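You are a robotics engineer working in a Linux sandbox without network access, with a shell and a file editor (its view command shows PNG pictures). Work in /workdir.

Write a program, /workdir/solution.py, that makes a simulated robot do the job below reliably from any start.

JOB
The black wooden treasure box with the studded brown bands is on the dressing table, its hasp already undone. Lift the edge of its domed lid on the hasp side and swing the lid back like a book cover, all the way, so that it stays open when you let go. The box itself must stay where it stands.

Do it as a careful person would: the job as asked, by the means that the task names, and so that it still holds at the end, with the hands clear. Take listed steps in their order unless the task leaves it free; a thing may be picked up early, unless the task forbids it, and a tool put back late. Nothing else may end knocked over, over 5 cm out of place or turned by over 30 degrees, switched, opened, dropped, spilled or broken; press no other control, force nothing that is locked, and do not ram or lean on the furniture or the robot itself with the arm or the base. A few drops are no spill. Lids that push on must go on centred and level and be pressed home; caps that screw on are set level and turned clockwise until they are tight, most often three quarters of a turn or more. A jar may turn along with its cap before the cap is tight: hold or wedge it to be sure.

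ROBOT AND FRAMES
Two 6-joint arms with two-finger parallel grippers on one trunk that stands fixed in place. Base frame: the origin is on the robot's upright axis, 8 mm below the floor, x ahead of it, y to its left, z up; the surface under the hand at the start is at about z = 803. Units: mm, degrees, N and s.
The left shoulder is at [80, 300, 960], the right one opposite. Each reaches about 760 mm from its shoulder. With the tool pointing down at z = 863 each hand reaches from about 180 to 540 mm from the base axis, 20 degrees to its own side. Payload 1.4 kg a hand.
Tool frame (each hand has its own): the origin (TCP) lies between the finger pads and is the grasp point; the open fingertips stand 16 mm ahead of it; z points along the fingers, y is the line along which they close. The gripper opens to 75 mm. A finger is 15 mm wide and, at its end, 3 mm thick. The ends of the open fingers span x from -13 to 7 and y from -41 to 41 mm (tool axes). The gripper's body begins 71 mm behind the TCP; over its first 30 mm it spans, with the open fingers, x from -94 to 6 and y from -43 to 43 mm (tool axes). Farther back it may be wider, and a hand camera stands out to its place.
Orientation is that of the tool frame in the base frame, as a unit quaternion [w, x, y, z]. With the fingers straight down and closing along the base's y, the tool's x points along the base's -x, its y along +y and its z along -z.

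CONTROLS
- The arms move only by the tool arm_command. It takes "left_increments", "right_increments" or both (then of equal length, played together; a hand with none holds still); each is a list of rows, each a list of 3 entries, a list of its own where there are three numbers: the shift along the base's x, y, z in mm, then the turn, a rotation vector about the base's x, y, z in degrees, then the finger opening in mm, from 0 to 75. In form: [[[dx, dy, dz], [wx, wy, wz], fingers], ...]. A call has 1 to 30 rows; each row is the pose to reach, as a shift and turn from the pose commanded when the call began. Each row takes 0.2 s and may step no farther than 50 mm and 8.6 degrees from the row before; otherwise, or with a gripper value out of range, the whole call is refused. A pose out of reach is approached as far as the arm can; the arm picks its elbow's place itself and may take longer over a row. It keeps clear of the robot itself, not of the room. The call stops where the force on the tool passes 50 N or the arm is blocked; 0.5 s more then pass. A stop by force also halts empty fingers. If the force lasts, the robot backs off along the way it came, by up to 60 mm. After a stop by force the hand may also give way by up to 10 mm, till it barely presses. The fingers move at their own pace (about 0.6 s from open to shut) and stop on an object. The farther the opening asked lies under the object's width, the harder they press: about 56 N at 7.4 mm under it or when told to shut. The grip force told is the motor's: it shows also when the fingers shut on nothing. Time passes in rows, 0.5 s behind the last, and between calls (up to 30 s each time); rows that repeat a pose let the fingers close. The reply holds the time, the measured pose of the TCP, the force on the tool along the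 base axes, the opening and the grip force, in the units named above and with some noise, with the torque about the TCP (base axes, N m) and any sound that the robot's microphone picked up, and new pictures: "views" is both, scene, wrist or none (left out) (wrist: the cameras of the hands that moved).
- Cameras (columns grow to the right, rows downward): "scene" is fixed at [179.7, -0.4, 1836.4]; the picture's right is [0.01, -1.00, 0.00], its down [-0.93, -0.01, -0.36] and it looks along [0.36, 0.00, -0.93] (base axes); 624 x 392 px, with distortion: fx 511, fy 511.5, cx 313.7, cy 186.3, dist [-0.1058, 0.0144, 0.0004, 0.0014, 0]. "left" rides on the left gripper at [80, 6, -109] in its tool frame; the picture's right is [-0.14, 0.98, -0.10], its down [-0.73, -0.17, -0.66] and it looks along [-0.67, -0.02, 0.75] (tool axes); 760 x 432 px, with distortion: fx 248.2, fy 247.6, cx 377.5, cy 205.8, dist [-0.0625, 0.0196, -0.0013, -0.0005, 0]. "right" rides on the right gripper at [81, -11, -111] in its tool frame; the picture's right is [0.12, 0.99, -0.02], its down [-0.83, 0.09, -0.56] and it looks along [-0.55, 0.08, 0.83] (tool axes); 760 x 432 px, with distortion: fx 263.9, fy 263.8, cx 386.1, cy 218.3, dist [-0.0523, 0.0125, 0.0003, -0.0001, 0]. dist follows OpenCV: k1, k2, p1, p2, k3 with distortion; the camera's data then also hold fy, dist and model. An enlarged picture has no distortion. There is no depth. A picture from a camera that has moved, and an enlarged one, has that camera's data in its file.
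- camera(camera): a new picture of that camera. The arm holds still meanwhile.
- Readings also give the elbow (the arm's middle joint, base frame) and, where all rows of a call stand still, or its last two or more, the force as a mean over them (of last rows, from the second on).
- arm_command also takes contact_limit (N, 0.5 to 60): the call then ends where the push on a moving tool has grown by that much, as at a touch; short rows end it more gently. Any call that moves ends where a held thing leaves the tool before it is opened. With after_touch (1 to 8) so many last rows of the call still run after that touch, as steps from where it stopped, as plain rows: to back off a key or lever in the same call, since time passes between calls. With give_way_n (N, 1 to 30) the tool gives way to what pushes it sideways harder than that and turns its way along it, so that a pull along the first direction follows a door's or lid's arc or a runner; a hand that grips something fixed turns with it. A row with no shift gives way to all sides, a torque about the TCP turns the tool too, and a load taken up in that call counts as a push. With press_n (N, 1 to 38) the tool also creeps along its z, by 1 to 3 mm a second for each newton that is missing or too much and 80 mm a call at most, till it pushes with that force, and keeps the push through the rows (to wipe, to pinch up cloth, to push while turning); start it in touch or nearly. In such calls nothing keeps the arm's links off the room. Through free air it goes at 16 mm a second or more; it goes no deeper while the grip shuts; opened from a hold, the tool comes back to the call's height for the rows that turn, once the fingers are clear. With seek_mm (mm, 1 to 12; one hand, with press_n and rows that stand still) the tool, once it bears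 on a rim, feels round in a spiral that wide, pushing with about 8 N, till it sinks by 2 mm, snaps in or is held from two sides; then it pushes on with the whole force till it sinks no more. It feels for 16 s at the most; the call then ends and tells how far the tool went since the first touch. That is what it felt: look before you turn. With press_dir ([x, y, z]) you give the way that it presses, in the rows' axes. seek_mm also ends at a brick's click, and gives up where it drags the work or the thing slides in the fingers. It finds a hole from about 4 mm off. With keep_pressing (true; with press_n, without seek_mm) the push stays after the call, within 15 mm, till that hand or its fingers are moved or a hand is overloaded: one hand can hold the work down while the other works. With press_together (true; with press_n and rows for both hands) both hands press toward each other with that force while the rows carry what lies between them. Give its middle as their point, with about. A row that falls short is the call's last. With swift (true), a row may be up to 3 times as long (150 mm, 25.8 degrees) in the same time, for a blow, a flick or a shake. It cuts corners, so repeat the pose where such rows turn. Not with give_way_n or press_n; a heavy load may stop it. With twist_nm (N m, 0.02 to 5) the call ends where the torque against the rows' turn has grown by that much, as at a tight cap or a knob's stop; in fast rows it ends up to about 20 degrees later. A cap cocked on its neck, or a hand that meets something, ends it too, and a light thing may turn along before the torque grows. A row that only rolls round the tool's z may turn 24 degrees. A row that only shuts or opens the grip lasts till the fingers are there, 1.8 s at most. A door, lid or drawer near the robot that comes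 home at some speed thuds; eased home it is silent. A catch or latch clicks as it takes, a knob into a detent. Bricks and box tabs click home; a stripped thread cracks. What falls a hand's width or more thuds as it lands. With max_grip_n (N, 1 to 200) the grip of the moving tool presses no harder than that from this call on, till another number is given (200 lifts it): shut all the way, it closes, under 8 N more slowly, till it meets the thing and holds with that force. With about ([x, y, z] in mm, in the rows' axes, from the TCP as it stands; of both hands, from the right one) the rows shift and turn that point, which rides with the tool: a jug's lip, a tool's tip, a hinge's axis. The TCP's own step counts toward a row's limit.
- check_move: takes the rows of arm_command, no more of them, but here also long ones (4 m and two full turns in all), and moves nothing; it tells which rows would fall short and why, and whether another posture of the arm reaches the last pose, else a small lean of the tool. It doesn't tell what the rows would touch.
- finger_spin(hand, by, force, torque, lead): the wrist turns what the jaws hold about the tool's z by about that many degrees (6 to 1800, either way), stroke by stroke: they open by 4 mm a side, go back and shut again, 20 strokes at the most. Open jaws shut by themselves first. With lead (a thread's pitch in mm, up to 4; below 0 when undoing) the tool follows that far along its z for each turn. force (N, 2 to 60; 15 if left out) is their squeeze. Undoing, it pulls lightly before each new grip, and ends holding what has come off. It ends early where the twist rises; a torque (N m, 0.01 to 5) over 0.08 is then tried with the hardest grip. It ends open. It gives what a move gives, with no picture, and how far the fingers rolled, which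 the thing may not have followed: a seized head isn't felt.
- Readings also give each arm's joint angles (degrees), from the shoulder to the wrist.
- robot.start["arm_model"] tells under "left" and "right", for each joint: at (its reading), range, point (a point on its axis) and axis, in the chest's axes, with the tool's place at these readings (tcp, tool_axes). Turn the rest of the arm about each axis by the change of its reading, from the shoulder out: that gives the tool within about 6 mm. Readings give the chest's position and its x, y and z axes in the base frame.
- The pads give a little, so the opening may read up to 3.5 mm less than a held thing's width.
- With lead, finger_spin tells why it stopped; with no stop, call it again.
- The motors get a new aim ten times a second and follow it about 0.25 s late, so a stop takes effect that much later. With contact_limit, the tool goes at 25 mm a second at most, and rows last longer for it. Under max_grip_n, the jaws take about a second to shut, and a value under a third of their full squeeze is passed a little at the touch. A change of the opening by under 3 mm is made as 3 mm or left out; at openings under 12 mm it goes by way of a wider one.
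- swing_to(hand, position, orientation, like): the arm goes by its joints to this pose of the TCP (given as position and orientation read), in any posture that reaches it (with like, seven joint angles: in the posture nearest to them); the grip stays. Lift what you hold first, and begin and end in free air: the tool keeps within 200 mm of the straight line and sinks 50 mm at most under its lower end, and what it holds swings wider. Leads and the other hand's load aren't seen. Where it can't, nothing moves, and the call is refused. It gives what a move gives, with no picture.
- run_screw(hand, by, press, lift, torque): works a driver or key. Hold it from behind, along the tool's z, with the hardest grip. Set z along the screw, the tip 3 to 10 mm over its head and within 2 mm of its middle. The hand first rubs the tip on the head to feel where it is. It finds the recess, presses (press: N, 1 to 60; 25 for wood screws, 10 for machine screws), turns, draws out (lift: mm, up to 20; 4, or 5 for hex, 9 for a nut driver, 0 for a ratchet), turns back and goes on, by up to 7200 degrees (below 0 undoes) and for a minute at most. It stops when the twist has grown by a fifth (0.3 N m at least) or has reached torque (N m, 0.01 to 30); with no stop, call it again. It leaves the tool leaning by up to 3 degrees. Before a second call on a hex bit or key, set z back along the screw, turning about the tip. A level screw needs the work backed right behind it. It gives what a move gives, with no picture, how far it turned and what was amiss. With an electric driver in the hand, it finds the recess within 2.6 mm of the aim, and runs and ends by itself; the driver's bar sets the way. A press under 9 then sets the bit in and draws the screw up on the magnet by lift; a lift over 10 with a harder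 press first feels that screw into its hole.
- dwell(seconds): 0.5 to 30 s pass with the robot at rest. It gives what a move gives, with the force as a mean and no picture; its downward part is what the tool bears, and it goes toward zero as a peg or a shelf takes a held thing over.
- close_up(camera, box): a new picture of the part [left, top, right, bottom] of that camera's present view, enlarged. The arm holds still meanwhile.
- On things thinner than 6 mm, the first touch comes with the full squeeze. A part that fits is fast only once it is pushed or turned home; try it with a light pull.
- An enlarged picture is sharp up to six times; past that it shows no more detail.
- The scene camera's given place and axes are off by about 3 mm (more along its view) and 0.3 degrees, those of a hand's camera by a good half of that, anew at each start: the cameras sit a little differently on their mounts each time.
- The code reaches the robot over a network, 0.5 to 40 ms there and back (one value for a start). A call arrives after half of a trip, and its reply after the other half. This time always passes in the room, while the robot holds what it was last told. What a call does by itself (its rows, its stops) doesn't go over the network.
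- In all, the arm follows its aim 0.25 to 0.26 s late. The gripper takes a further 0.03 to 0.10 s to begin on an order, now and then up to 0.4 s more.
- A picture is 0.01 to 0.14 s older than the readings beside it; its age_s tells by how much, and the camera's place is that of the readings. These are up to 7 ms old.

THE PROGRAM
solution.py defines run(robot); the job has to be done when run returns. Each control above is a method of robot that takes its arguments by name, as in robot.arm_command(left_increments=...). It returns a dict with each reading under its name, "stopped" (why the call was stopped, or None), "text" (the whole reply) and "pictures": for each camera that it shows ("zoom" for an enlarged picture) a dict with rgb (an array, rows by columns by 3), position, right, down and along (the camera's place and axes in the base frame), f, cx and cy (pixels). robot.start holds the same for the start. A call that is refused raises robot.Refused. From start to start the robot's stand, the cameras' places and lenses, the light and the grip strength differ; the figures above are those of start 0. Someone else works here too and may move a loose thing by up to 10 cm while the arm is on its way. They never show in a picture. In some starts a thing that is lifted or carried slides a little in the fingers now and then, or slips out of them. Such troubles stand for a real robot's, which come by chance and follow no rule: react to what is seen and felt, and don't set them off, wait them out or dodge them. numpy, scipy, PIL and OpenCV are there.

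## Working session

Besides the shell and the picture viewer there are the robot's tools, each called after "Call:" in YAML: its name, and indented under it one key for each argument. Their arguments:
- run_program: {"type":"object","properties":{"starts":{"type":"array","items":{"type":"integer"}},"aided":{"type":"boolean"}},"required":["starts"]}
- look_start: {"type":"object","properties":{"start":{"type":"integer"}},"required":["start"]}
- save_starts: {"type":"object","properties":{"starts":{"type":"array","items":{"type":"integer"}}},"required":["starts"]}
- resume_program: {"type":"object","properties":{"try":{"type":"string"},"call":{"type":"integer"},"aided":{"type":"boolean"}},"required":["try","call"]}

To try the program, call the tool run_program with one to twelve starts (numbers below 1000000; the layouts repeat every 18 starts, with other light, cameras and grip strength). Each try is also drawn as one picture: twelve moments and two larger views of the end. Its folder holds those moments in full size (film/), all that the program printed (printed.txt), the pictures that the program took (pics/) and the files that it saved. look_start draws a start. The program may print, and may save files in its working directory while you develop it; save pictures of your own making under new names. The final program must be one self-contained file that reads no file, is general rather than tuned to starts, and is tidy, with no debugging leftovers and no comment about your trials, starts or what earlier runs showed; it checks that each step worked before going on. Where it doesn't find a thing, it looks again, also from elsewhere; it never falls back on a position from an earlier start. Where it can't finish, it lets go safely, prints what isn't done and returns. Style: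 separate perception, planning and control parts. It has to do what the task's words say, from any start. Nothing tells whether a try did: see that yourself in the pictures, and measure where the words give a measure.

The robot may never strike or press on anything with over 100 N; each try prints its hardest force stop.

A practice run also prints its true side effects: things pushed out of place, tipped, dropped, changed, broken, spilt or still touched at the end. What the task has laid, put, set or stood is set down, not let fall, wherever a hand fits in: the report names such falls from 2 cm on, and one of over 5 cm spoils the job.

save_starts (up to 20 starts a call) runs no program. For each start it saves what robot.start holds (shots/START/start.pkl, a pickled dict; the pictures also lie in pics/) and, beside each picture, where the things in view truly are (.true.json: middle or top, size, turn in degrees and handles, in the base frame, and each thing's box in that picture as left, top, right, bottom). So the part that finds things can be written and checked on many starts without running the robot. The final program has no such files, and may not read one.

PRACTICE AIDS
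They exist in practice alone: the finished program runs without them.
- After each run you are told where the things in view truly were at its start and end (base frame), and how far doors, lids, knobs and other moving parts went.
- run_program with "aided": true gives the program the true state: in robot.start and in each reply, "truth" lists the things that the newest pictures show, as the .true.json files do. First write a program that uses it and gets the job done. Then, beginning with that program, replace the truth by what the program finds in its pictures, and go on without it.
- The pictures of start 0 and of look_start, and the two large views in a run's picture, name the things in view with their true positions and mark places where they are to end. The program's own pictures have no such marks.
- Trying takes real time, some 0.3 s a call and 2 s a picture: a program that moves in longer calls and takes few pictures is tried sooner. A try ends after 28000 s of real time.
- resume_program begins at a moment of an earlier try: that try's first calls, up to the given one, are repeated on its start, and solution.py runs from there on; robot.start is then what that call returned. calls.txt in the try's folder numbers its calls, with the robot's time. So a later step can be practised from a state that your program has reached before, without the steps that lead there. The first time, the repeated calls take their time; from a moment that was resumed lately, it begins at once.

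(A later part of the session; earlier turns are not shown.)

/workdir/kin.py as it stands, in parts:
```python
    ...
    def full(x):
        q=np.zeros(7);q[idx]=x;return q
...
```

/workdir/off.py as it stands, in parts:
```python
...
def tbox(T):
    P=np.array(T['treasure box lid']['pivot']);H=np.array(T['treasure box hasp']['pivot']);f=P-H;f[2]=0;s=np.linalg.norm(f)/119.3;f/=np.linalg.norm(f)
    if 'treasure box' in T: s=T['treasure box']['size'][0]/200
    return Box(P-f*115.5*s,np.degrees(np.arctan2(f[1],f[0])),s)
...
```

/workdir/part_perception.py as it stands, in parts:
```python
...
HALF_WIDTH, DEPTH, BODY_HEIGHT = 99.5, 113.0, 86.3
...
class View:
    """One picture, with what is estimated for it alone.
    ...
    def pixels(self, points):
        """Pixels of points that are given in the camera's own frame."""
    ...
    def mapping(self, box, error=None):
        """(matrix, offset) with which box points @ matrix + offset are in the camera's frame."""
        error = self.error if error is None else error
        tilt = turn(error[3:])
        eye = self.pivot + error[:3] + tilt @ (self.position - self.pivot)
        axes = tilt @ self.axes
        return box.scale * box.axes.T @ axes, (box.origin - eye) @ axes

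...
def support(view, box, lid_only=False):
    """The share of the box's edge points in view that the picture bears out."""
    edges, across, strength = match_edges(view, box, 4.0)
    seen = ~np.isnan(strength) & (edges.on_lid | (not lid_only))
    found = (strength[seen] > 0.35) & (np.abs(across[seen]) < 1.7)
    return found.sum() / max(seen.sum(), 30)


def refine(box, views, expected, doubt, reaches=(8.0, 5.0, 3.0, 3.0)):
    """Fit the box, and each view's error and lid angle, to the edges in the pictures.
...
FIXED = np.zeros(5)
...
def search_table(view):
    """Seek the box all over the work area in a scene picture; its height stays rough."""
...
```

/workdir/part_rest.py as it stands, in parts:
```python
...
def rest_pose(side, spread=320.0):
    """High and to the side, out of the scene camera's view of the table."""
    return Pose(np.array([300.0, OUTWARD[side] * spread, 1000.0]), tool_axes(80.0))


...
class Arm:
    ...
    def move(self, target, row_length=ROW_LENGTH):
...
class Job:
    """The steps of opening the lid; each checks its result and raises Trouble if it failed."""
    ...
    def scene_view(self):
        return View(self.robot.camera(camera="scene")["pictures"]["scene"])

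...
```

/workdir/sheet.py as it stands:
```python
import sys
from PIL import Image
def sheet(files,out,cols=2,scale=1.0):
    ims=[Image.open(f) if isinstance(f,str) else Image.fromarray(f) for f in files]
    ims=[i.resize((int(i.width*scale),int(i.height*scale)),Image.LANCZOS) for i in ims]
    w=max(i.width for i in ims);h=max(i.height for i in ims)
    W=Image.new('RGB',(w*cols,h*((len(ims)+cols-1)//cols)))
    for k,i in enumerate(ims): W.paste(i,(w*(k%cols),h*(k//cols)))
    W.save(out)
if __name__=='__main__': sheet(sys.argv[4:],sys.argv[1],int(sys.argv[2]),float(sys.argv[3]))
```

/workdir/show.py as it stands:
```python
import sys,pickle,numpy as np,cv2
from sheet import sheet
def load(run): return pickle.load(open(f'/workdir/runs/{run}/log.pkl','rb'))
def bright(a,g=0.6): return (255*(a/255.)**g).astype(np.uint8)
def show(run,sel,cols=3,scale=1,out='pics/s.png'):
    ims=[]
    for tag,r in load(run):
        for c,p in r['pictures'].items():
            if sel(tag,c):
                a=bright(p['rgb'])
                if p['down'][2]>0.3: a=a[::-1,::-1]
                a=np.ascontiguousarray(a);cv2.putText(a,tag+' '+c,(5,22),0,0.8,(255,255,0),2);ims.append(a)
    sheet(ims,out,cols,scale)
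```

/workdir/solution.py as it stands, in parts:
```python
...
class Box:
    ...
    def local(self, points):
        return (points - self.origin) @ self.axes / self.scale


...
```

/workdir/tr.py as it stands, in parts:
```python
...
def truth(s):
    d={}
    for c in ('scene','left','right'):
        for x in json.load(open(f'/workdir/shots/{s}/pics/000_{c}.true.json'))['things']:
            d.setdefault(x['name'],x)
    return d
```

View /workdir/pics/a.png

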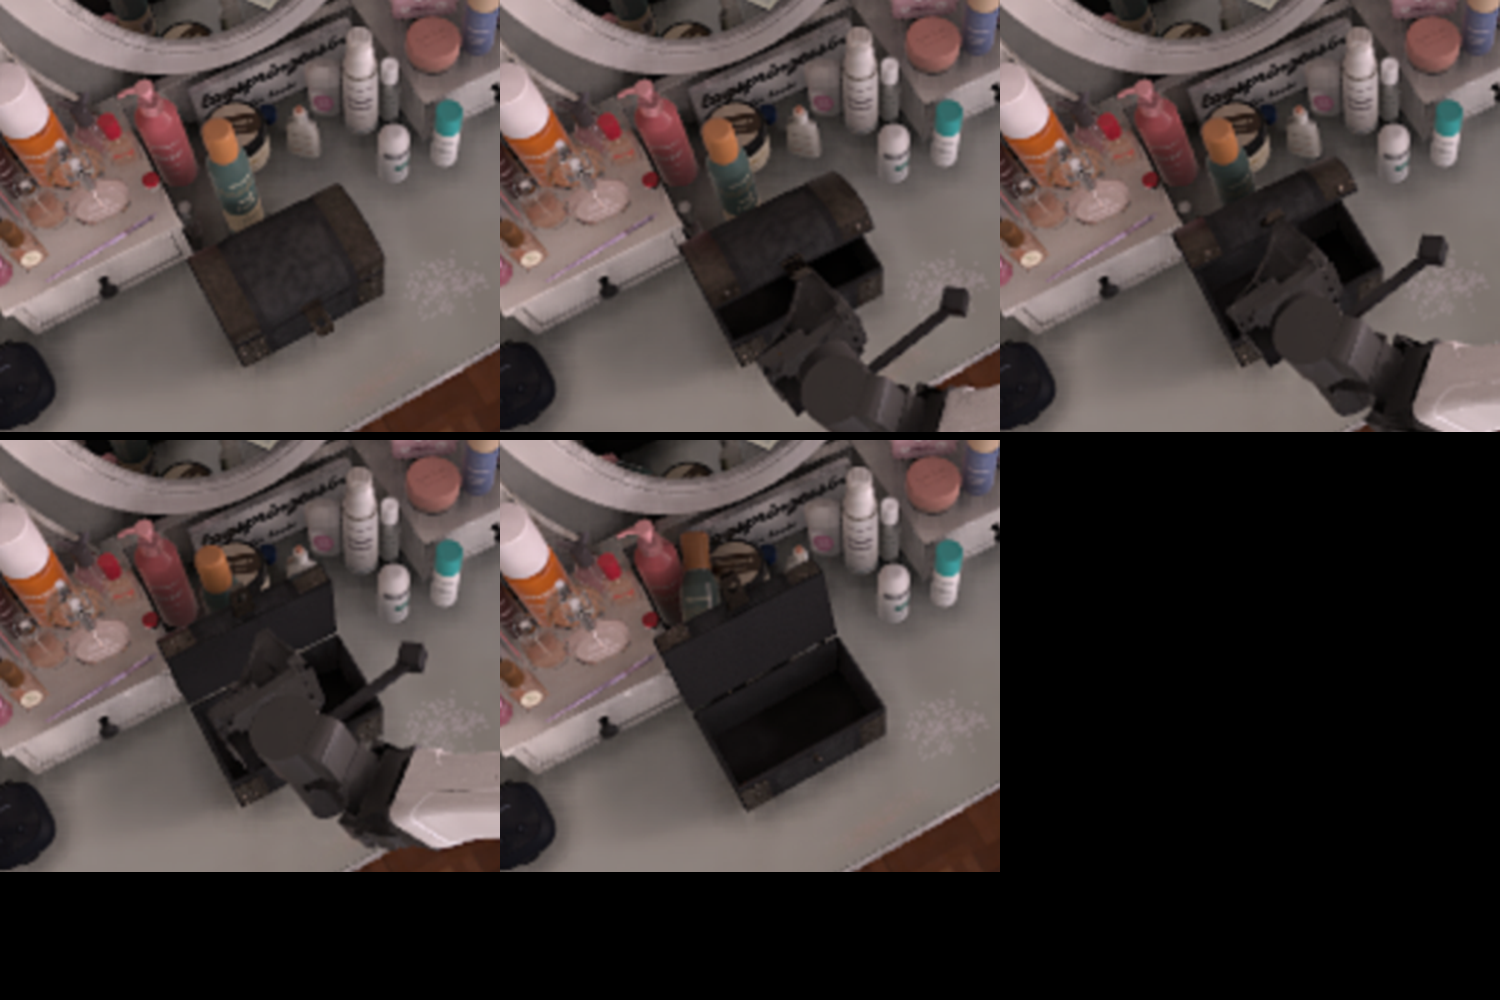

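View /workdir/pics/b.png

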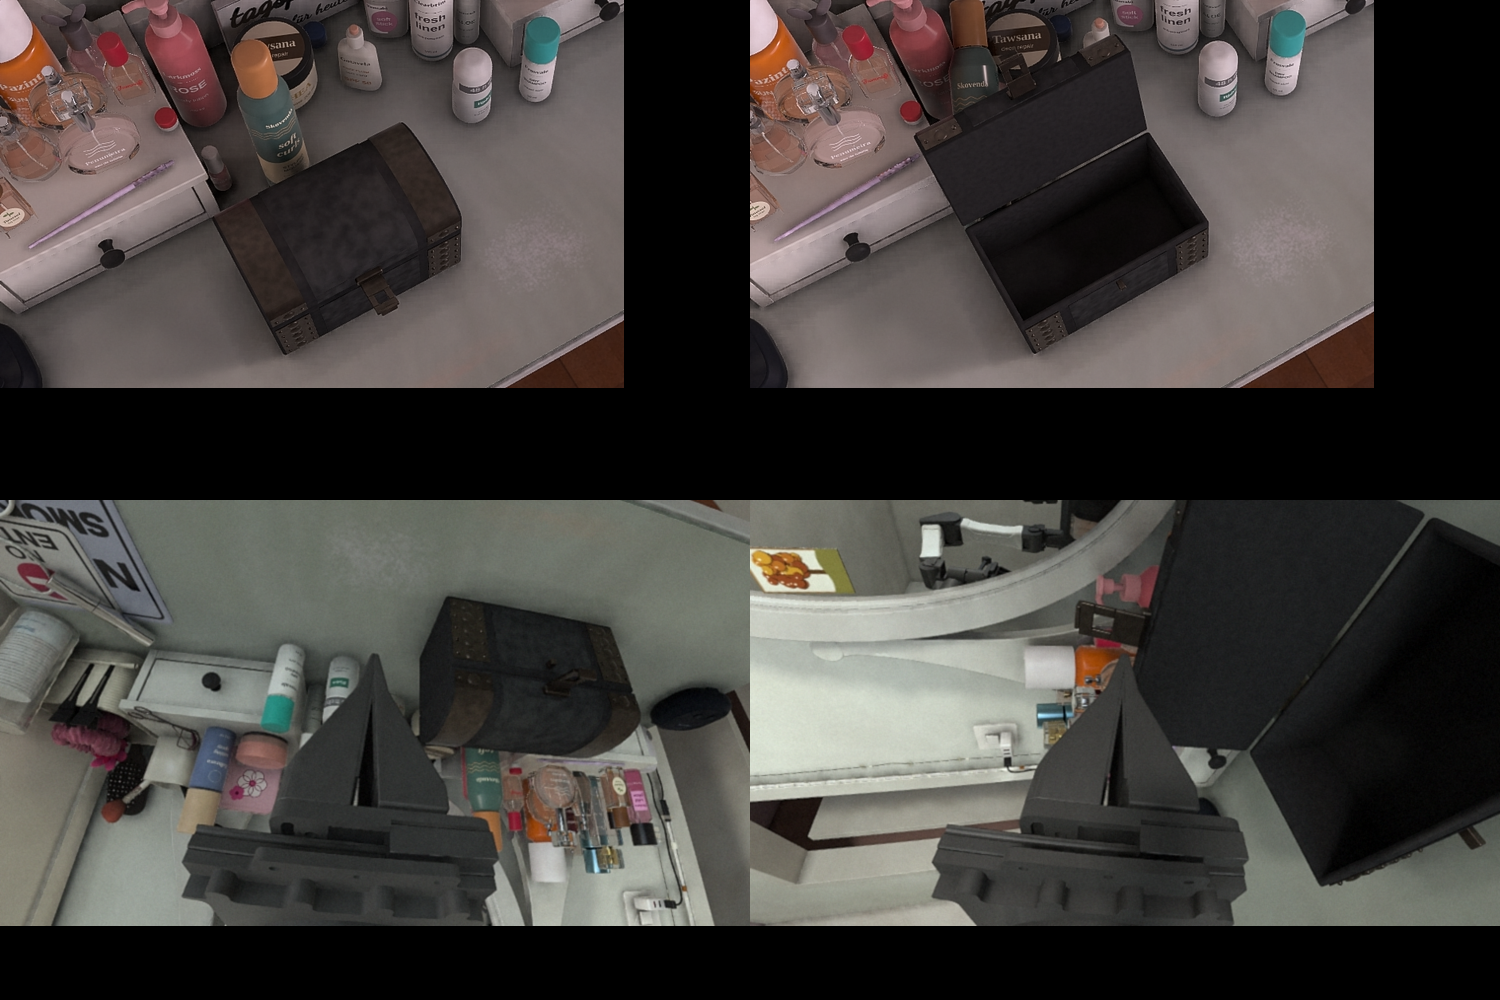

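```bash
cd /workdir && cat tr.py; ls shots/4 shots/4/pics; python3 - <<'E'
import json,glob
for s in list(range(20))+[23,28,1000,54321]:
    names={}
    for f in glob.glob(f'shots/{s}/pics/*.true.json'):
        d=json.load(open(f))
        d=d if isinstance(d,list) else d.get('things',d)
        for t in (d if isinstance(d,list) else d.values()):
            names[t['name']]=t
    print(s,[ (n,t) for n,t in names.items() if 'mousse' in n], len(names))
E
```

```text
import json
def truth(s):
    d={}
    for c in ('scene','left','right'):
        for x in json.load(open(f'/workdir/shots/{s}/pics/000_{c}.true.json'))['things']:
            d.setdefault(x['name'],x)
    return d
shots/4:
pics
start.pkl

shots/4/pics:
000_left.json
000_left.png
000_left.true.json
000_right.json
000_right.png
000_right.true.json
000_scene.json
000_scene.png
000_scene.true.json
0 [] 15
1 [] 15
2 [] 15
3 [] 16
4 [] 15
5 [('green mousse can cap', {'name': 'green mousse can cap', 'centre': [705.0, -24.0, 905.0], 'size': [31.0, 31.0, 44.0], 'yaw': -118.0, 'tilt': 0, 'foot_top_z': [883.0, 927.0], 'box': [346, 336, 360, 345]})] 4
6 [] 4
7 [] 16
8 [] 16
9 [] 3
10 [] 15
11 [] 16
12 [('green mousse can cap', {'name': 'green mousse can cap', 'centre': [711.0, -137.0, 912.0], 'size': [31.0, 31.0, 44.0], 'yaw': -149.0, 'tilt': 0, 'foot_top_z': [890.0, 934.0], 'box': [148, 300, 177, 329]})] 8
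13 [] 3
14 [('green mousse can cap', {'name': 'green mousse can cap', 'centre': [691.0, 79.0, 917.0], 'size': [32.0, 32.0, 45.0], 'yaw': -74.0, 'tilt': 0, 'foot_top_z': [894.0, 939.0]})] 4
15 [] 16
16 [] 10
17 [] 7
18 [] 15
19 [] 15
23 [('green mousse can cap', {'name': 'green mousse can cap', 'centre': [705.0, -24.0, 905.0], 'size': [31.0, 31.0, 44.0], 'yaw': -118.0, 'tilt': 0, 'foot_top_z': [883.0, 927.0], 'box': [360, 342, 375, 355]})] 4
28 [] 15
1000 [] 15
54321 [] 16
```

```bash
cd /workdir && cat common.py && cat off.py rep.py
```

```text
import numpy as np, pickle
from scipy.spatial.transform import Rotation as Rot
np.set_printoptions(suppress=True,precision=1,linewidth=200)
DOWN=np.diag([-1.,1,-1])
def ori(pitch,yaw=0,roll=0):
    return Rot.from_euler('ZY',[yaw,pitch-90],degrees=True).as_matrix()@DOWN@Rot.from_euler('z',roll,degrees=True).as_matrix()
def q2R(q): return Rot.from_quat([q[1],q[2],q[3],q[0]]).as_matrix()
class Bot:
    def __init__(s,robot):
        s.r=robot;s.last=robot.start;s.log=[]
        s.cmd={h:s.pose(h) for h in('left','right')}
        s.T={}
        s.note(robot.start,'start')
    def note(s,rep,tag):
        t=rep.get('truth')
        if t:
            if isinstance(t,dict): t=t.get('things',t)
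            for x in t: s.T[x['name']]=x
        if rep.get('pictures'): s.log.append((tag,{**{k:v for k,v in s.last.items() if k.startswith(('left','right'))},**rep,'T':dict(s.T)}))
    def pose(s,h): return np.array(s.last[h+'_position']),q2R(s.last[h+'_orientation'])
    def path(s,h,poses,g,tag='',step=30,ang=6,**kw):
        p0,R0=s.cmd[h];rows=[];pa,Ra=p0,R0
        for p,R in poses:
            w=Rot.from_matrix(R@Ra.T).as_rotvec()
            n=int(max(1,np.ceil(np.linalg.norm(p-pa)/step),np.ceil(np.degrees(np.linalg.norm(w))/ang)))
            for i in range(1,n+1): rows.append((pa+(p-pa)*i/n,Rot.from_rotvec(w*i/n).as_matrix()@Ra))
            pa,Ra=np.array(p,float),R
        while rows:
            ch,rows=rows[:30],rows[30:]
            p0,R0=s.cmd[h]
            inc=[[(p-p0).tolist(),Rot.from_matrix(R@R0.T).as_rotvec(degrees=True).tolist(),g] for p,R in ch]
            k=dict(kw)
            if rows: k.pop('views',None)
            s.last=s.r.arm_command(**{h+'_increments':inc},**k)
            s.cmd[h]=ch[-1]
            s.note(s.last,tag)
            if s.last['stopped']:
                print('STOPPED',s.last['stopped']);s.cmd[h]=s.pose(h);break
        p,R=s.pose(h)
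        if np.linalg.norm(p-s.cmd[h][0])>30: print(tag,h,'err',p-s.cmd[h][0])
        return s.last
    def go(s,h,p,R,g,tag='',**kw): return s.path(h,[(np.array(p,float),R)],g,tag,**kw)
    def cam(s,c,tag=''):
        r=s.r.camera(camera=c);s.note(r,tag);return r
    def zoom(s,c,box,tag=''):
        r=s.r.close_up(camera=c,box=[int(b) for b in box]);s.note(r,tag);return r
    def save(s): pickle.dump(s.log,open('log.pkl','wb'))
def proj(c,P):
    d=np.atleast_2d(P)-c['position'];z=d@c['along'];x=d@c['right']/z;y=d@c['down']/z
    k=c.get('dist');
    if k is not None:
        r=x*x+y*y;g=1+k[0]*r+k[1]*r*r+k[4]*r**3
        x,y=x*g+2*k[2]*x*y+k[3]*(r+2*x*x),y*g+k[2]*(r+2*y*y)+2*k[3]*x*y
    return np.c_[c['f']*x+c['cx'],c.get('fy',c['f'])*y+c['cy']]
def servo(b,h,p,R,g,tol=1.5,n=5,first=None):
    "go to p,R keeping the present command offset, then correct by readings"
    for i in range(n):
        pm,Rm=b.pose(h);pc,Rc=b.cmd[h]
        e=p-pm
        if i and np.linalg.norm(e)<tol: break
        import io,contextlib
        with contextlib.redirect_stdout(io.StringIO()):
            b.go(h,pc+e,R@Rm.T@Rc,g,step=10)
        pm,Rm=b.pose(h)
        extra=[l for l in b.last['text'].split('\n') if not l.startswith(('left','right','chest','time'))]
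        if extra: print(extra)
import sys,time,glob,pickle,importlib,os
import numpy as np,cv2
from part_perception import *
from show import load,bright
from sheet import sheet
from tr import truth
np.set_printoptions(suppress=True,precision=1,linewidth=220)
def tbox(T):
    P=np.array(T['treasure box lid']['pivot']);H=np.array(T['treasure box hasp']['pivot']);f=P-H;f[2]=0;s=np.linalg.norm(f)/119.3;f/=np.linalg.norm(f)
    if 'treasure box' in T: s=T['treasure box']['size'][0]/200
    return Box(P-f*115.5*s,np.degrees(np.arctan2(f[1],f[0])),s)
def tool(r,h):
    q=r[h+'_orientation'];return Pose(np.array(r[h+'_position']),Rotation.from_quat([*q[1:],q[0]]).as_matrix())
def draw(pic,v,box,txt=''):
    a=np.ascontiguousarray(bright(pic['rgb']));a[v.clear<.5]//=2
    e,ac,st=match_edges(v,box,4.);m,o=v.mapping(box)
    for p,x,s in zip(v.pixels(e.points@m+o),ac,st):
        cv2.circle(a,tuple(int(round(k*4)) for k in p),5,(0,0,255) if np.isnan(s) else (0,255,0) if s>.35 and abs(x)<1.7 else (255,0,0),-1,cv2.LINE_AA,2)
    cv2.putText(a,txt,(5,22),0,0.8,(255,255,0),2);return a
if __name__=='__main__':
    ims=[]
    for s in sorted(int(x) for x in os.listdir('shots')):
        pic=pickle.load(open(f'shots/{s}/start.pkl','rb'))['pictures']['scene'];v=View(pic);t=time.time()
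        b=search_table(v);T=tbox(truth(s));c=along_sight(b,v.position,T.origin[2]-b.origin[2])
        print(s,'sup %.2f'%support(v,b),'dz %.0f'%(b.origin[2]-T.origin[2]),(c.vector-T.vector)*[1,1,1,1,100],'%.1fs'%(time.time()-t))
from off import *
def views(run):
    for e in pickle.load(open(run+'/dev.pkl','rb')):
        v=View(e['pic'],e['tool'] and Pose(*e['tool']));v.error=e['error'];v.expected_error=e['exp'];v.doubt=e['doubt'];v.lid=e['lid']
        yield e,v,Box.from_vector(e['box'])
def picture(run,scale=0.7,cols=3):
    sheet([draw(e['pic'],v,b,'%s %.0f'%(e['tag'],v.lid)) for e,v,b in views(run)],'pics/s.png',cols,scale)
if __name__=='__main__':
  for run in sorted(sum([glob.glob(f'runs/{a}*') for a in sys.argv[1:]],[])):
    s=int(run.split('start')[1]);T=tbox(truth(s%18));L=pickle.load(open(run+'/dev.pkl','rb'));H=[e for e in L if e['tag']=='hand']
    print(s,H[-1]['side'][0],int(H[-1]['pitch']),'box',(H[-1]['box']-T.vector)*[1,1,1,1,100],'sup',' '.join('%d'%(100*e['sup']) for e in L),'lid',' '.join('%.1f/%d'%(e['lid'],100*e['lsup']) for e in L if e['tag']=='lid'),'d',*[e['error'][:3].round().astype(int) for e in L if e['tool']])
```

```bash
cd /workdir && cat > part_survey.py <<'E'


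import pickle as _pk
def run(robot):
    job = Job(robot)
    for side, arm in job.arms.items():
        arm.move(rest_pose(side))
    whole = job.scene_view()
    box = search_table(whole)
    T = {}
    pics = []
    def note(rep):
        t = rep.get('truth')
        if isinstance(t, dict): t = t.get('things', t)
        for x in t or []: T[x['name']] = x
        pics.append(rep['pictures'])
    note(robot.start)
    note(robot.camera(camera='scene'))
    m, o = whole.mapping(box)
    def zoom(xs, ys, zs):
        px = whole.pixels(np.array([[x, y, z] for x in xs for y in ys for z in zs], float) @ m + o)
        size = whole.light.shape[::-1]
        lo, hi = np.clip(px.min(0), 0, size), np.clip(px.max(0), 0, size)
        try: note(robot.close_up(camera='scene', box=[int(v) for v in (*lo, *hi)]))
        except robot.Refused as e: print(e)
    zoom((-40, 280), (-130, 130), (-86, 140))
    for y in (-110, -40, 40, 110):
        for x in (150, 220):
            zoom((x, x + 50), (y - 30, y + 30), (-60, 20))
    zoom((-30, 60), (-30, 30), (0, 20))
    _pk.dump((T, pics), open('survey.pkl', 'wb'))
E
cp solution.py solution_v009.py; cat part_perception.py part_rest.py part_survey.py > solution.py
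```

```text
(no output)
```

Call:
run_program:
  starts: [0,2,4,5,6,13,14,16]
  aided: true

```text
start 0: the program ran to its end; ended at 11 s after 14 calls; force stops 0; side effects: treasure lid was not taken as far as it goes; picture: runs/010_start0/film.png
truly, at the start (base frame, mm): treasure box lid middle [570.0, 71.0, 910.0], turned to -0.0 degrees (shut 0.0, open 100.0); charging cable plug middle [469.0, -511.0, 807.0], turned 109.0 degrees; no smoking sign middle [547.0, -469.0, 804.0], turned -91.0 degrees; treasure box hasp middle [488.0, 66.0, 904.0], turned to 100.0 degrees (shut 0.0, open 100.0); speaker power button middle [585.0, 466.0, 845.0], slid to -0.0 (shut 0.0, open 2.0); portable radio speaker middle [612.0, 454.0, 823.0], turned -82.0 degrees; white charging cable middle [510.0, -528.0, 807.0]; no entry sign middle [571.0, -503.0, 805.0], turned -93.0 degrees; treasure box middle [565.0, 71.0, 846.0], turned -86.0 degrees; dry shampoo can cap middle [677.0, -212.0, 905.0], turned -83.0 degrees; dry shampoo can middle [677.0, -212.0, 849.0], turned -83.0 degrees; lilac liner brush middle [692.0, 271.0, 910.0], turned -171.0 degrees; charging cable plug middle [532.0, -556.0, 809.0], turned -99.0 degrees; mascara cap middle [694.0, -410.0, 886.0], turned -136.0 degrees; silver mascara middle [694.0, -410.0, 853.0], turned -136.0 degrees; square perfume bottle middle [710.0, 352.0, 946.0], turned -81.0 degrees
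truly, at the end (base frame, mm): treasure box lid middle [570.0, 71.0, 910.0], turned to -0.0 degrees (shut 0.0, open 100.0); charging cable plug middle [469.0, -511.0, 807.0], turned 109.0 degrees; treasure box hasp middle [488.0, 66.0, 904.0], turned to 100.0 degrees (shut 0.0, open 100.0); speaker play button middle [589.0, 437.0, 845.0], slid to -0.0 (shut 0.0, open 2.0); no smoking sign middle [547.0, -469.0, 804.0], turned -91.0 degrees; white charging cable middle [510.0, -528.0, 807.0]; speaker power button middle [585.0, 466.0, 845.0], slid to -0.0 (shut 0.0, open 2.0); portable radio speaker middle [612.0, 454.0, 823.0], turned -82.0 degrees; no entry sign middle [571.0, -503.0, 805.0], turned -93.0 degrees; charging cable plug middle [532.0, -556.0, 809.0], turned -99.0 degrees; treasure box middle [565.0, 71.0, 846.0], turned -86.0 degrees; dry shampoo can cap middle [677.0, -212.0, 905.0], turned -83.0 degrees; lilac liner brush middle [692.0, 271.0, 910.0], turned -171.0 degrees; square perfume bottle cap middle [710.0, 352.0, 992.0], turned -81.0 degrees; mascara cap middle [694.0, -410.0, 886.0], turned -136.0 degrees; square perfume bottle middle [710.0, 352.0, 946.0], turned -81.0 degrees
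truly, parts that move: treasure box lid turns from 0 (shut) to 100 (open) degrees: -0 at the start, -0 to -0 on the way, -0 at the end; treasure box hasp turns from 0 (shut) to 100 (open) degrees: 100 at the start, 100 to 100 on the way, 100 at the end; speaker power button slides from 0 (shut) to 2 (open) mm: -0 at the start, -0 to -0 on the way, -0 at the end; wide table drawer slides from 0 (shut) to 295 (open) mm: -0 at the start, -0 to -0 on the way, -0 at the end; curler handle turns from 0 (shut) to 15 (open) degrees: -0 at the start, -0 to -0 on the way, -0 at the end; speaker play button slides from 0 (shut) to 2 (open) mm: -0 at the start, -0 to -0 on the way, -0 at the end

start 2: the program ran to its end; ended at 10 s after 14 calls; force stops 0; side effects: treasure lid was not taken as far as it goes; picture: runs/010_start2/film.png
truly, at the start (base frame, mm): treasure box lid middle [534.0, 47.0, 929.0], turned to -0.0 degrees (shut 0.0, open 100.0); mascara cap middle [517.0, -463.0, 824.0], turned -86.0 degrees; no smoking sign middle [447.0, -493.0, 812.0], turned -98.0 degrees; silver mascara middle [547.0, -459.0, 823.0], turned -86.0 degrees; speaker play button middle [597.0, 413.0, 854.0], slid to -0.0 (shut 0.0, open 2.0); charging cable plug middle [364.0, -526.0, 816.0], turned 102.0 degrees; dry shampoo can middle [616.0, -204.0, 857.0], turned -159.0 degrees; dry shampoo can cap middle [616.0, -204.0, 915.0], turned -159.0 degrees; speaker power button middle [596.0, 442.0, 854.0], slid to -0.0 (shut 0.0, open 2.0); no entry sign middle [467.0, -530.0, 813.0], turned -100.0 degrees; white charging cable middle [403.0, -548.0, 815.0]; treasure box hasp middle [444.0, 52.0, 922.0], turned to 100.0 degrees (shut 0.0, open 100.0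); portable radio speaker middle [622.0, 428.0, 832.0], turned -89.0 degrees; curler handle middle [638.0, -423.0, 923.0], turned to -0.0 degrees (shut 0.0, open 15.0); charging cable plug middle [422.0, -578.0, 817.0], turned -106.0 degrees; eyelash curler middle [646.0, -436.0, 935.0], turned -141.0 degrees
truly, at the end (base frame, mm): treasure box lid middle [534.0, 47.0, 929.0], turned to -0.0 degrees (shut 0.0, open 100.0); charging cable plug middle [364.0, -526.0, 816.0], turned 102.0 degrees; no smoking sign middle [447.0, -493.0, 812.0], turned -98.0 degrees; mascara cap middle [517.0, -463.0, 824.0], turned -86.0 degrees; white charging cable middle [403.0, -548.0, 815.0]; treasure box hasp middle [444.0, 52.0, 922.0], turned to 100.0 degrees (shut 0.0, open 100.0); no entry sign middle [467.0, -530.0, 813.0], turned -100.0 degrees; silver mascara middle [547.0, -459.0, 823.0], turned -86.0 degrees; charging cable plug middle [422.0, -578.0, 817.0], turned -106.0 degrees; speaker play button middle [597.0, 413.0, 854.0], slid to -0.0 (shut 0.0, open 2.0); dry shampoo can cap middle [616.0, -204.0, 915.0], turned -159.0 degrees; speaker power button middle [596.0, 442.0, 854.0], slid to -0.0 (shut 0.0, open 2.0); curler handle middle [638.0, -423.0, 923.0], turned to -0.0 degrees (shut 0.0, open 15.0); dry shampoo can middle [616.0, -204.0, 857.0], turned -159.0 degrees; eyelash curler middle [646.0, -436.0, 935.0], turned -141.0 degrees; portable radio speaker middle [622.0, 428.0, 832.0], turned -89.0 degrees
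truly, parts that move: treasure box lid turns from 0 (shut) to 100 (open) degrees: -0 at the start, -0 to -0 on the way, -0 at the end; speaker play button slides from 0 (shut) to 2 (open) mm: -0 at the start, -0 to -0 on the way, -0 at the end; speaker power button slides from 0 (shut) to 2 (open) mm: -0 at the start, -0 to -0 on the way, -0 at the end; treasure box hasp turns from 0 (shut) to 100 (open) degrees: 100 at the start, 100 to 100 on the way, 100 at the end; curler handle turns from 0 (shut) to 15 (open) degrees: -0 at the start, -0 to -0 on the way, -0 at the end

start 4: the program ran to its end; ended at 8 s after 14 calls; force stops 0; side effects: treasure lid was not taken as far as it goes; picture: runs/010_start4/film.png
truly, at the start (base frame, mm): treasure box lid middle [567.0, 66.0, 896.0], turned to -0.0 degrees (shut 0.0, open 100.0); charging cable plug middle [497.0, -508.0, 786.0], turned 112.0 degrees; portable radio speaker middle [589.0, 443.0, 802.0], turned -80.0 degrees; treasure box hasp middle [480.0, 56.0, 890.0], turned to 100.0 degrees (shut 0.0, open 100.0); no smoking sign middle [571.0, -463.0, 783.0], turned -89.0 degrees; mascara cap middle [643.0, -384.0, 792.0], turned -63.0 degrees; white charging cable middle [538.0, -523.0, 786.0]; lilac liner brush middle [676.0, 268.0, 886.0], turned -168.0 degrees; silver mascara middle [667.0, -370.0, 792.0], turned -63.0 degrees; no entry sign middle [596.0, -496.0, 784.0], turned -91.0 degrees; treasure box middle [562.0, 66.0, 827.0], turned -84.0 degrees; square perfume bottle middle [690.0, 348.0, 922.0], turned -78.0 degrees; square perfume bottle cap middle [690.0, 348.0, 968.0], turned -78.0 degrees; charging cable plug middle [561.0, -549.0, 788.0], turned -96.0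 degrees; pink body mist middle [694.0, 397.0, 934.0], turned -56.0 degrees; dry shampoo can cap middle [695.0, -166.0, 882.0], turned -164.0 degrees
truly, at the end (base frame, mm): treasure box lid middle [567.0, 66.0, 896.0], turned to -0.0 degrees (shut 0.0, open 100.0); speaker play button middle [567.0, 425.0, 824.0], slid to -0.0 (shut 0.0, open 2.0); treasure box hasp middle [480.0, 56.0, 890.0], turned to 100.0 degrees (shut 0.0, open 100.0); speaker power button middle [562.0, 453.0, 824.0], slid to -0.0 (shut 0.0, open 2.0); charging cable plug middle [497.0, -508.0, 786.0], turned 112.0 degrees; portable radio speaker middle [589.0, 443.0, 802.0], turned -80.0 degrees; no smoking sign middle [571.0, -463.0, 783.0], turned -89.0 degrees; white charging cable middle [538.0, -523.0, 786.0]; mascara cap middle [643.0, -384.0, 792.0], turned -63.0 degrees; square perfume bottle cap middle [690.0, 348.0, 968.0], turned -78.0 degrees; lilac liner brush middle [676.0, 268.0, 886.0], turned -168.0 degrees; square perfume bottle middle [690.0, 348.0, 922.0], turned -78.0 degrees; pink body mist cap middle [694.0, 397.0, 993.0], turned -56.0 degrees; charging cable plug middle [561.0, -549.0, 788.0], turned -96.0 degrees; no entry sign middle [596.0, -496.0, 784.0], turned -91.0 degrees; pink body mist middle [694.0, 397.0, 934.0], turned -56.0 degrees
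truly, parts that move: treasure box lid turns from 0 (shut) to 100 (open) degrees: -0 at the start, -0 to -0 on the way, -0 at the end; treasure box hasp turns from 0 (shut) to 100 (open) degrees: 100 at the start, 100 to 100 on the way, 100 at the end; curler handle turns from 0 (shut) to 15 (open) degrees: -0 at the start, -0 to -0 on the way, -0 at the end; wide table drawer slides from 0 (shut) to 288 (open) mm: -0 at the start, -0 to -0 on the way, -0 at the end; speaker play button slides from 0 (shut) to 2 (open) mm: -0 at the start, -0 to -0 on the way, -0 at the end; speaker power button slides from 0 (shut) to 2 (open) mm: -0 at the start, -0 to -0 on the way, -0 at the end

start 5: the program ran to its end; ended at 11 s after 14 calls; force stops 0; side effects: treasure lid was not taken as far as it goes; picture: runs/010_start5/film.png
truly, at the start (base frame, mm): treasure box lid middle [588.0, -54.0, 806.0], turned to -0.0 degrees (shut 0.0, open 100.0); treasure box hasp middle [514.0, -58.0, 800.0], turned to 100.0 degrees (shut 0.0, open 100.0); treasure box middle [584.0, -54.0, 747.0], turned -87.0 degrees; green mousse can cap middle [705.0, -24.0, 905.0], turned -118.0 degrees
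truly, at the end (base frame, mm): treasure box lid middle [588.0, -54.0, 806.0], turned to -0.0 degrees (shut 0.0, open 100.0); treasure box hasp middle [514.0, -58.0, 800.0], turned to 100.0 degrees (shut 0.0, open 100.0); speaker power button middle [604.0, 294.0, 746.0], slid to -0.0 (shut 0.0, open 1.0); speaker play button middle [608.0, 268.0, 746.0], slid to -0.0 (shut 0.0, open 1.0); charging cable plug middle [494.0, -566.0, 713.0], turned 108.0 degrees; portable radio speaker middle [628.0, 284.0, 727.0], turned -83.0 degrees; pink body mist cap middle [720.0, 236.0, 899.0], turned -60.0 degrees; no smoking sign middle [563.0, -530.0, 709.0], turned -92.0 degrees
truly, parts that move: treasure box lid turns from 0 (shut) to 100 (open) degrees: -0 at the start, -0 to -0 on the way, -0 at the end; treasure box hasp turns from 0 (shut) to 100 (open) degrees: 100 at the start, 100 to 100 on the way, 100 at the end; speaker power button slides from 0 (shut) to 1 (open) mm: -0 at the start, -0 to -0 on the way, -0 at the end; speaker play button slides from 0 (shut) to 1 (open) mm: -0 at the start, -0 to -0 on the way, -0 at the end

start 6: the program ran to its end; ended at 11 s after 14 calls; force stops 0; side effects: treasure lid was not taken as far as it goes; picture: runs/010_start6/film.png
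truly, at the start (base frame, mm): treasure box lid middle [588.0, -77.0, 816.0], turned to -0.0 degrees (shut 0.0, open 100.0); treasure box hasp middle [509.0, -71.0, 811.0], turned to 100.0 degrees (shut 0.0, open 100.0); treasure box middle [583.0, -77.0, 755.0], turned -94.0 degrees; dry shampoo can cap middle [643.0, -338.0, 806.0], turned -139.0 degrees
truly, at the end (base frame, mm): treasure box lid middle [588.0, -77.0, 816.0], turned to -0.0 degrees (shut 0.0, open 100.0); treasure box hasp middle [509.0, -71.0, 811.0], turned to 100.0 degrees (shut 0.0, open 100.0); dry shampoo can cap middle [643.0, -338.0, 806.0], turned -139.0 degrees; charging cable plug middle [429.0, -581.0, 718.0], turned 101.0 degrees; roll-on cap middle [660.0, -271.0, 793.0], turned -82.0 degrees; no smoking sign middle [503.0, -554.0, 715.0], turned -99.0 degrees; dry shampoo can middle [643.0, -338.0, 755.0], turned -139.0 degrees; speaker power button middle [648.0, 272.0, 752.0], slid to -0.0 (shut 0.0, open 1.0); white charging cable middle [463.0, -602.0, 718.0]; speaker play button middle [648.0, 245.0, 752.0], slid to -0.0 (shut 0.0, open 1.0); setting spray cap middle [713.0, -432.0, 915.0], turned -136.0 degrees; roll-on deodorant middle [660.0, -271.0, 758.0], turned -82.0 degrees; mascara cap middle [570.0, -547.0, 725.0], turned -63.0 degrees; no entry sign middle [520.0, -587.0, 716.0], turned -101.0 degrees
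truly, parts that move: treasure box lid turns from 0 (shut) to 100 (open) degrees: -0 at the start, -0 to -0 on the way, -0 at the end; treasure box hasp turns from 0 (shut) to 100 (open) degrees: 100 at the start, 100 to 100 on the way, 100 at the end; speaker power button slides from 0 (shut) to 1 (open) mm: -0 at the start, -0 to -0 on the way, -0 at the end; speaker play button slides from 0 (shut) to 1 (open) mm: -0 at the start, -0 to -0 on the way, -0 at the end

start 13: the program ran to its end; ended at 11 s after 14 calls; force stops 0; side effects: treasure lid was not taken as far as it goes; picture: runs/010_start13/film.png
truly, at the start (base frame, mm): treasure box lid middle [595.0, -24.0, 813.0], turned to -0.0 degrees (shut 0.0, open 100.0); treasure box hasp middle [518.0, -30.0, 807.0], turned to 100.0 degrees (shut 0.0, open 100.0); treasure box middle [591.0, -24.0, 752.0], turned -85.0 degrees
truly, at the end (base frame, mm): treasure box lid middle [595.0, -24.0, 813.0], turned to -0.0 degrees (shut 0.0, open 100.0); speaker power button middle [602.0, 331.0, 750.0], slid to -0.0 (shut 0.0, open 1.0); speaker play button middle [606.0, 305.0, 750.0], slid to -0.0 (shut 0.0, open 1.0); treasure box hasp middle [518.0, -30.0, 807.0], turned to 100.0 degrees (shut 0.0, open 100.0); portable radio speaker middle [627.0, 322.0, 730.0], turned -81.0 degrees; charging cable plug middle [514.0, -549.0, 715.0], turned 110.0 degrees; pink body mist cap middle [722.0, 276.0, 906.0], turned -58.0 degrees; square perfume bottle cap middle [717.0, 231.0, 882.0], turned -80.0 degrees; no smoking sign middle [583.0, -510.0, 712.0], turned -90.0 degrees
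truly, parts that move: treasure box lid turns from 0 (shut) to 100 (open) degrees: -0 at the start, -0 to -0 on the way, -0 at the end; treasure box hasp turns from 0 (shut) to 100 (open) degrees: 100 at the start, 100 to 100 on the way, 100 at the end; speaker power button slides from 0 (shut) to 1 (open) mm: -0 at the start, -0 to -0 on the way, -0 at the end; speaker play button slides from 0 (shut) to 1 (open) mm: -0 at the start, -0 to -0 on the way, -0 at the end

start 14: the program ran to its end; ended at 11 s after 14 calls; force stops 0; side effects: treasure lid was not taken as far as it goes; picture: runs/010_start14/film.png
truly, at the start (base frame, mm): treasure box lid middle [573.0, 52.0, 817.0], turned to -0.0 degrees (shut 0.0, open 100.0); treasure box hasp middle [494.0, 44.0, 811.0], turned to 100.0 degrees (shut 0.0, open 100.0); treasure box middle [568.0, 52.0, 755.0], turned -84.0 degrees; green mousse can cap middle [691.0, 79.0, 917.0], turned -74.0 degrees
truly, at the end (base frame, mm): treasure box lid middle [573.0, 52.0, 817.0], turned to -0.0 degrees (shut 0.0, open 100.0); speaker play button middle [577.0, 386.0, 753.0], slid to -0.0 (shut 0.0, open 1.0); speaker power button middle [573.0, 412.0, 753.0], slid to -0.0 (shut 0.0, open 1.0); charging cable plug middle [500.0, -481.0, 718.0], turned 111.0 degrees; treasure box hasp middle [494.0, 44.0, 811.0], turned to 100.0 degrees (shut 0.0, open 100.0); portable radio speaker middle [598.0, 403.0, 732.0], turned -80.0 degrees; pink body mist cap middle [695.0, 358.0, 911.0], turned -57.0 degrees; square perfume bottle cap middle [690.0, 312.0, 887.0], turned -79.0 degrees; white charging cable middle [538.0, -495.0, 717.0]; no smoking sign middle [570.0, -440.0, 715.0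], turned -89.0 degrees; square perfume bottle middle [690.0, 312.0, 844.0], turned -79.0 degrees; pink body mist middle [695.0, 358.0, 856.0], turned -57.0 degrees; lilac liner brush middle [677.0, 239.0, 811.0], turned -168.0 degrees; charging cable plug middle [559.0, -520.0, 719.0], turned -97.0 degrees; travel atomiser cap middle [717.0, 328.0, 888.0], turned -82.0 degrees; no entry sign middle [593.0, -471.0, 716.0], turned -91.0 degrees
truly, parts that move: treasure box lid turns from 0 (shut) to 100 (open) degrees: -0 at the start, -0 to -0 on the way, -0 at the end; treasure box hasp turns from 0 (shut) to 100 (open) degrees: 100 at the start, 100 to 100 on the way, 100 at the end; speaker play button slides from 0 (shut) to 1 (open) mm: -0 at the start, -0 to -0 on the way, -0 at the end; speaker power button slides from 0 (shut) to 1 (open) mm: -0 at the start, -0 to -0 on the way, -0 at the end; drop-shaped perfume bottle spray button slides from 0 (shut) to 4 (open) mm: -0 at the start, -0 to -0 on the way, -0 at the end

start 16: the program ran to its end; ended at 11 s after 14 calls; force stops 0; side effects: treasure lid was not taken as far as it goes; picture: runs/010_start16/film.png
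truly, at the start (base frame, mm): treasure box lid middle [597.0, -40.0, 797.0], turned to -0.0 degrees (shut 0.0, open 100.0); treasure box hasp middle [522.0, -46.0, 792.0], turned to 100.0 degrees (shut 0.0, open 100.0); treasure box middle [592.0, -40.0, 739.0], turned -86.0 degrees; speaker play button middle [609.0, 283.0, 737.0], slid to -0.0 (shut 0.0, open 1.0); speaker power button middle [605.0, 309.0, 737.0], slid to -0.0 (shut 0.0, open 1.0); square perfume bottle cap middle [717.0, 209.0, 867.0], turned -80.0 degrees; lilac liner brush middle [702.0, 138.0, 794.0], turned -170.0 degrees; round perfume bottle cap middle [741.0, 119.0, 898.0], turned -90.0 degrees; pink body mist cap middle [722.0, 254.0, 890.0], turned -58.0 degrees; roll-on cap middle [692.0, -184.0, 772.0], turned -66.0 degrees
truly, at the end (base frame, mm): treasure box lid middle [597.0, -40.0, 797.0], turned to -0.0 degrees (shut 0.0, open 100.0); speaker power button middle [605.0, 309.0, 737.0], slid to -0.0 (shut 0.0, open 1.0); speaker play button middle [609.0, 283.0, 737.0], slid to -0.0 (shut 0.0, open 1.0); treasure box hasp middle [522.0, -46.0, 792.0], turned to 100.0 degrees (shut 0.0, open 100.0); portable radio speaker middle [629.0, 299.0, 718.0], turned -82.0 degrees; charging cable plug middle [514.0, -555.0, 704.0], turned 109.0 degrees; pink body mist cap middle [722.0, 254.0, 890.0], turned -58.0 degrees
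truly, parts that move: treasure box lid turns from 0 (shut) to 100 (open) degrees: -0 at the start, -0 to -0 on the way, -0 at the end; treasure box hasp turns from 0 (shut) to 100 (open) degrees: 100 at the start, 100 to 100 on the way, 100 at the end; speaker play button slides from 0 (shut) to 1 (open) mm: -0 at the start, -0 to -0 on the way, -0 at the end; speaker power button slides from 0 (shut) to 1 (open) mm: -0 at the start, -0 to -0 on the way, -0 at the end
```

```bash
cd /workdir && cp solution_v009.py solution.py && cat > sv.py <<'E'
from off import *
ims=[]
for run in sorted(glob.glob('runs/010_*'),key=lambda r:int(r.split('start')[1])):
    s=int(run.split('start')[1]);T,pics=pickle.load(open(run+'/survey.pkl','rb'));b=tbox({**truth(s),**T})
    print(s,'box',b.vector*[1,1,1,1,100])
    for n,t in T.items():
        l=b.local(np.array(t['centre']))*b.scale
        if l[0]>100 and abs(l[1])<150: print('    ',n,'behind hinge %.0f y %.0f'%(l[0]-115.5*b.scale,l[1]),t['centre'],t.get('size'),t.get('foot_top_z'))
    a=np.ascontiguousarray(bright(pics[2]['zoom']['rgb']));cv2.putText(a,str(s),(5,22),0,0.8,(255,255,0),2);ims.append(a)
sheet(ims,'pics/s.png',3,0.85)
E
python3 sv.py
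```

```text
0 box [512.8  67.3 889.    3.8 100. ]
2 box [471.1  50.8 906.   -3.1 109.1]
4 box [506.3  59.5 874.    6.3 106. ]
5 box [535.6 -56.9 787.    3.2  90.5]
     green mousse can cap behind hinge 66 y 23 [705.0, -24.0, 905.0] [31.0, 31.0, 44.0] [883.0, 927.0]
6 box [532.5 -73.3 796.   -4.   95. ]
13 box [541.2 -28.7 793.    4.6  94.5]
14 box [517.7  46.4 797.    6.   96. ]
     green mousse can cap behind hinge 65 y 14 [691.0, 79.0, 917.0] [32.0, 32.0, 45.0] [894.0, 939.0]
16 box [544.8 -43.7 778.    4.2  90.5]
     round perfume bottle cap behind hinge 103 y 148 [741.0, 119.0, 898.0] [28.0, 24.0, 22.0] [887.0, 910.0]
```

View /workdir/pics/s.png

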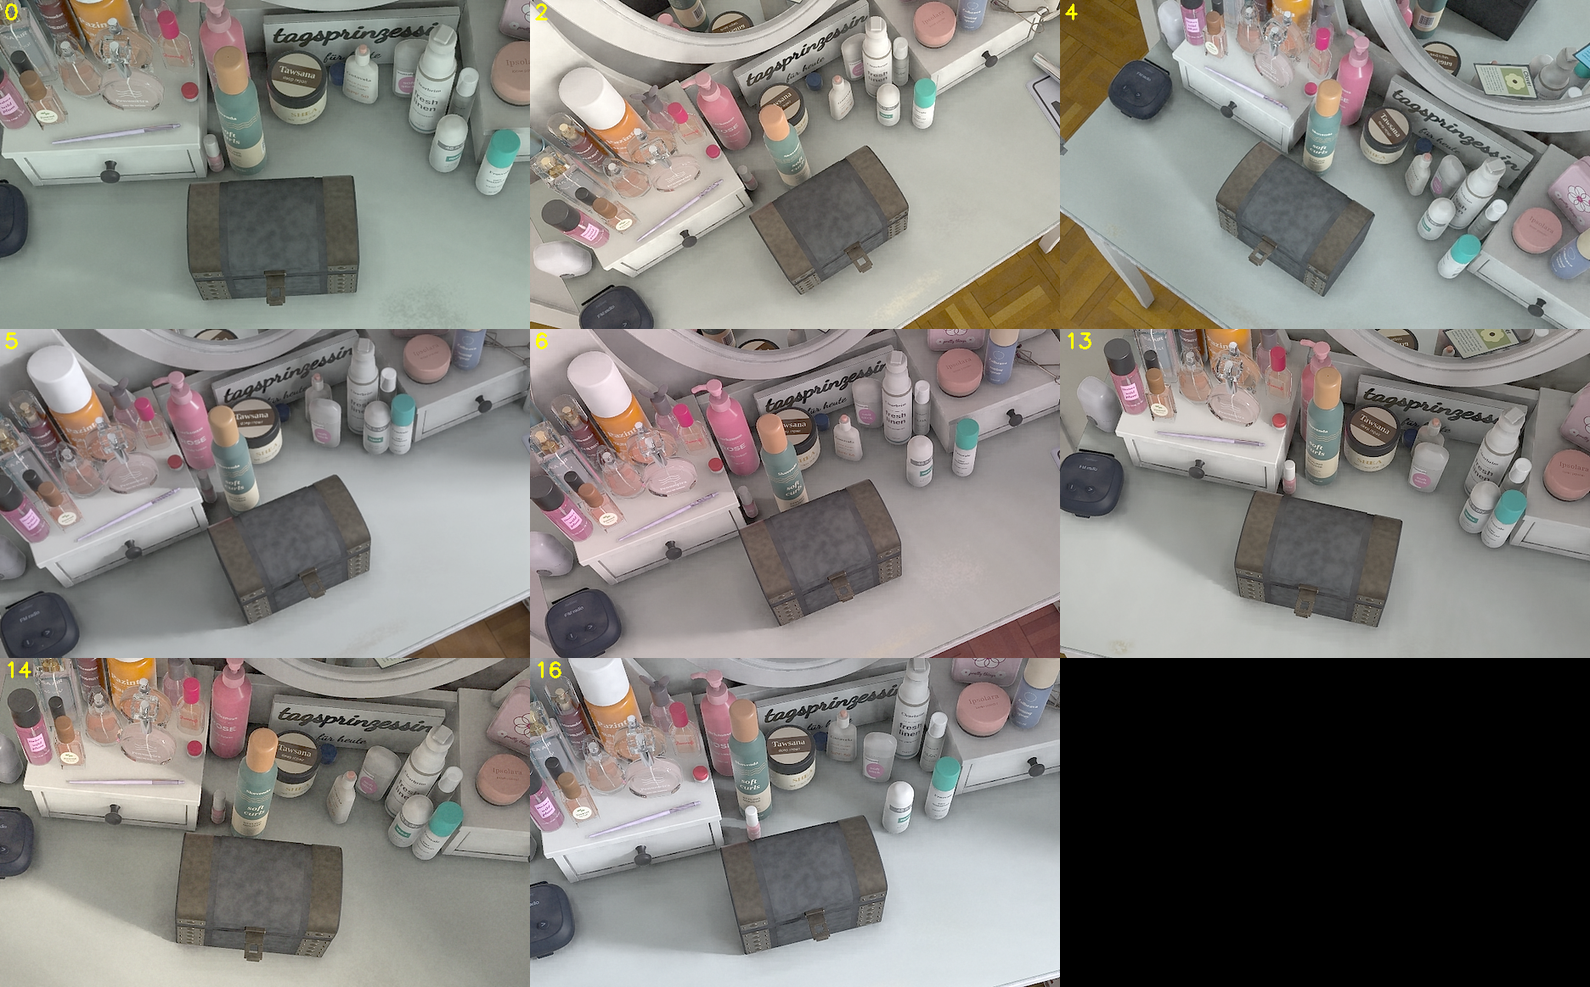

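```bash
cd /workdir && cat > sv2.py <<'E'
from off import *
# resample the picture on the vertical plane through the can's axis that faces the eye
ims=[]
for s,run in ((14,'runs/010_start14'),(5,'runs/010_start5')):
    T,pics=pickle.load(open(run+'/survey.pkl','rb'));T={**truth(s),**T};b=tbox(T)
    pic=pics[2]['zoom'];v=View(pic);refine(b,[v],b,FIXED,(10,6,4,3));m,o=v.mapping(b)
    c=T['green mousse can cap'];l=b.local(np.array(c['centre']));print(l,v.error,support(v,b),T['treasure box'],c)
    a=cv2.resize(np.ascontiguousarray(bright(pic['rgb'])),None,fx=5,fy=5,interpolation=cv2.INTER_CUBIC)
    th=np.linspace(0,2*np.pi,40)
    allp=[]
    for r,z in ((23,0),(23,55),(23,170),(17,187),(17,234)):
        P=np.c_[l[0]+r*np.cos(th),l[1]+r*np.sin(th),np.full(40,z-BODY_HEIGHT)];px=(v.pixels(P@m+o)+.5)*5-.5;allp.append(px)
        for p in px: cv2.circle(a,tuple(int(k) for k in p),1,(255,0,0),-1)
    c=np.vstack(allp).mean(0).astype(int);ims.append(a[max(c[1]-400,0):c[1]+480,c[0]-300:c[0]+300])
sheet(ims,'pics/s.png',2,1)
E
python3 sv2.py
```

```text
[183.1  14.9 125. ] [ 1.9  2.3 -0.3 -0.4  0.1  0.2] 0.9153846153846154 {'name': 'treasure box', 'centre': [568.0, 52.0, 755.0], 'size': [192.0, 120.0, 82.0], 'yaw': -84.0, 'tilt': 0, 'foot_top_z': [714.0, 796.0]} {'name': 'green mousse can cap', 'centre': [691.0, 79.0, 917.0], 'size': [32.0, 32.0, 45.0], 'yaw': -74.0, 'tilt': 0, 'foot_top_z': [894.0, 939.0]}
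[188.9  25.8 130.4] [-0.8  0.4  3.2 -0.2  0.6  0.2] 0.9459459459459459 {'name': 'treasure box', 'centre': [584.0, -54.0, 747.0], 'size': [181.0, 113.0, 78.0], 'yaw': -87.0, 'tilt': 0, 'foot_top_z': [709.0, 786.0]} {'name': 'green mousse can cap', 'centre': [705.0, -24.0, 905.0], 'size': [31.0, 31.0, 44.0], 'yaw': -118.0, 'tilt': 0, 'foot_top_z': [883.0, 927.0]}
```

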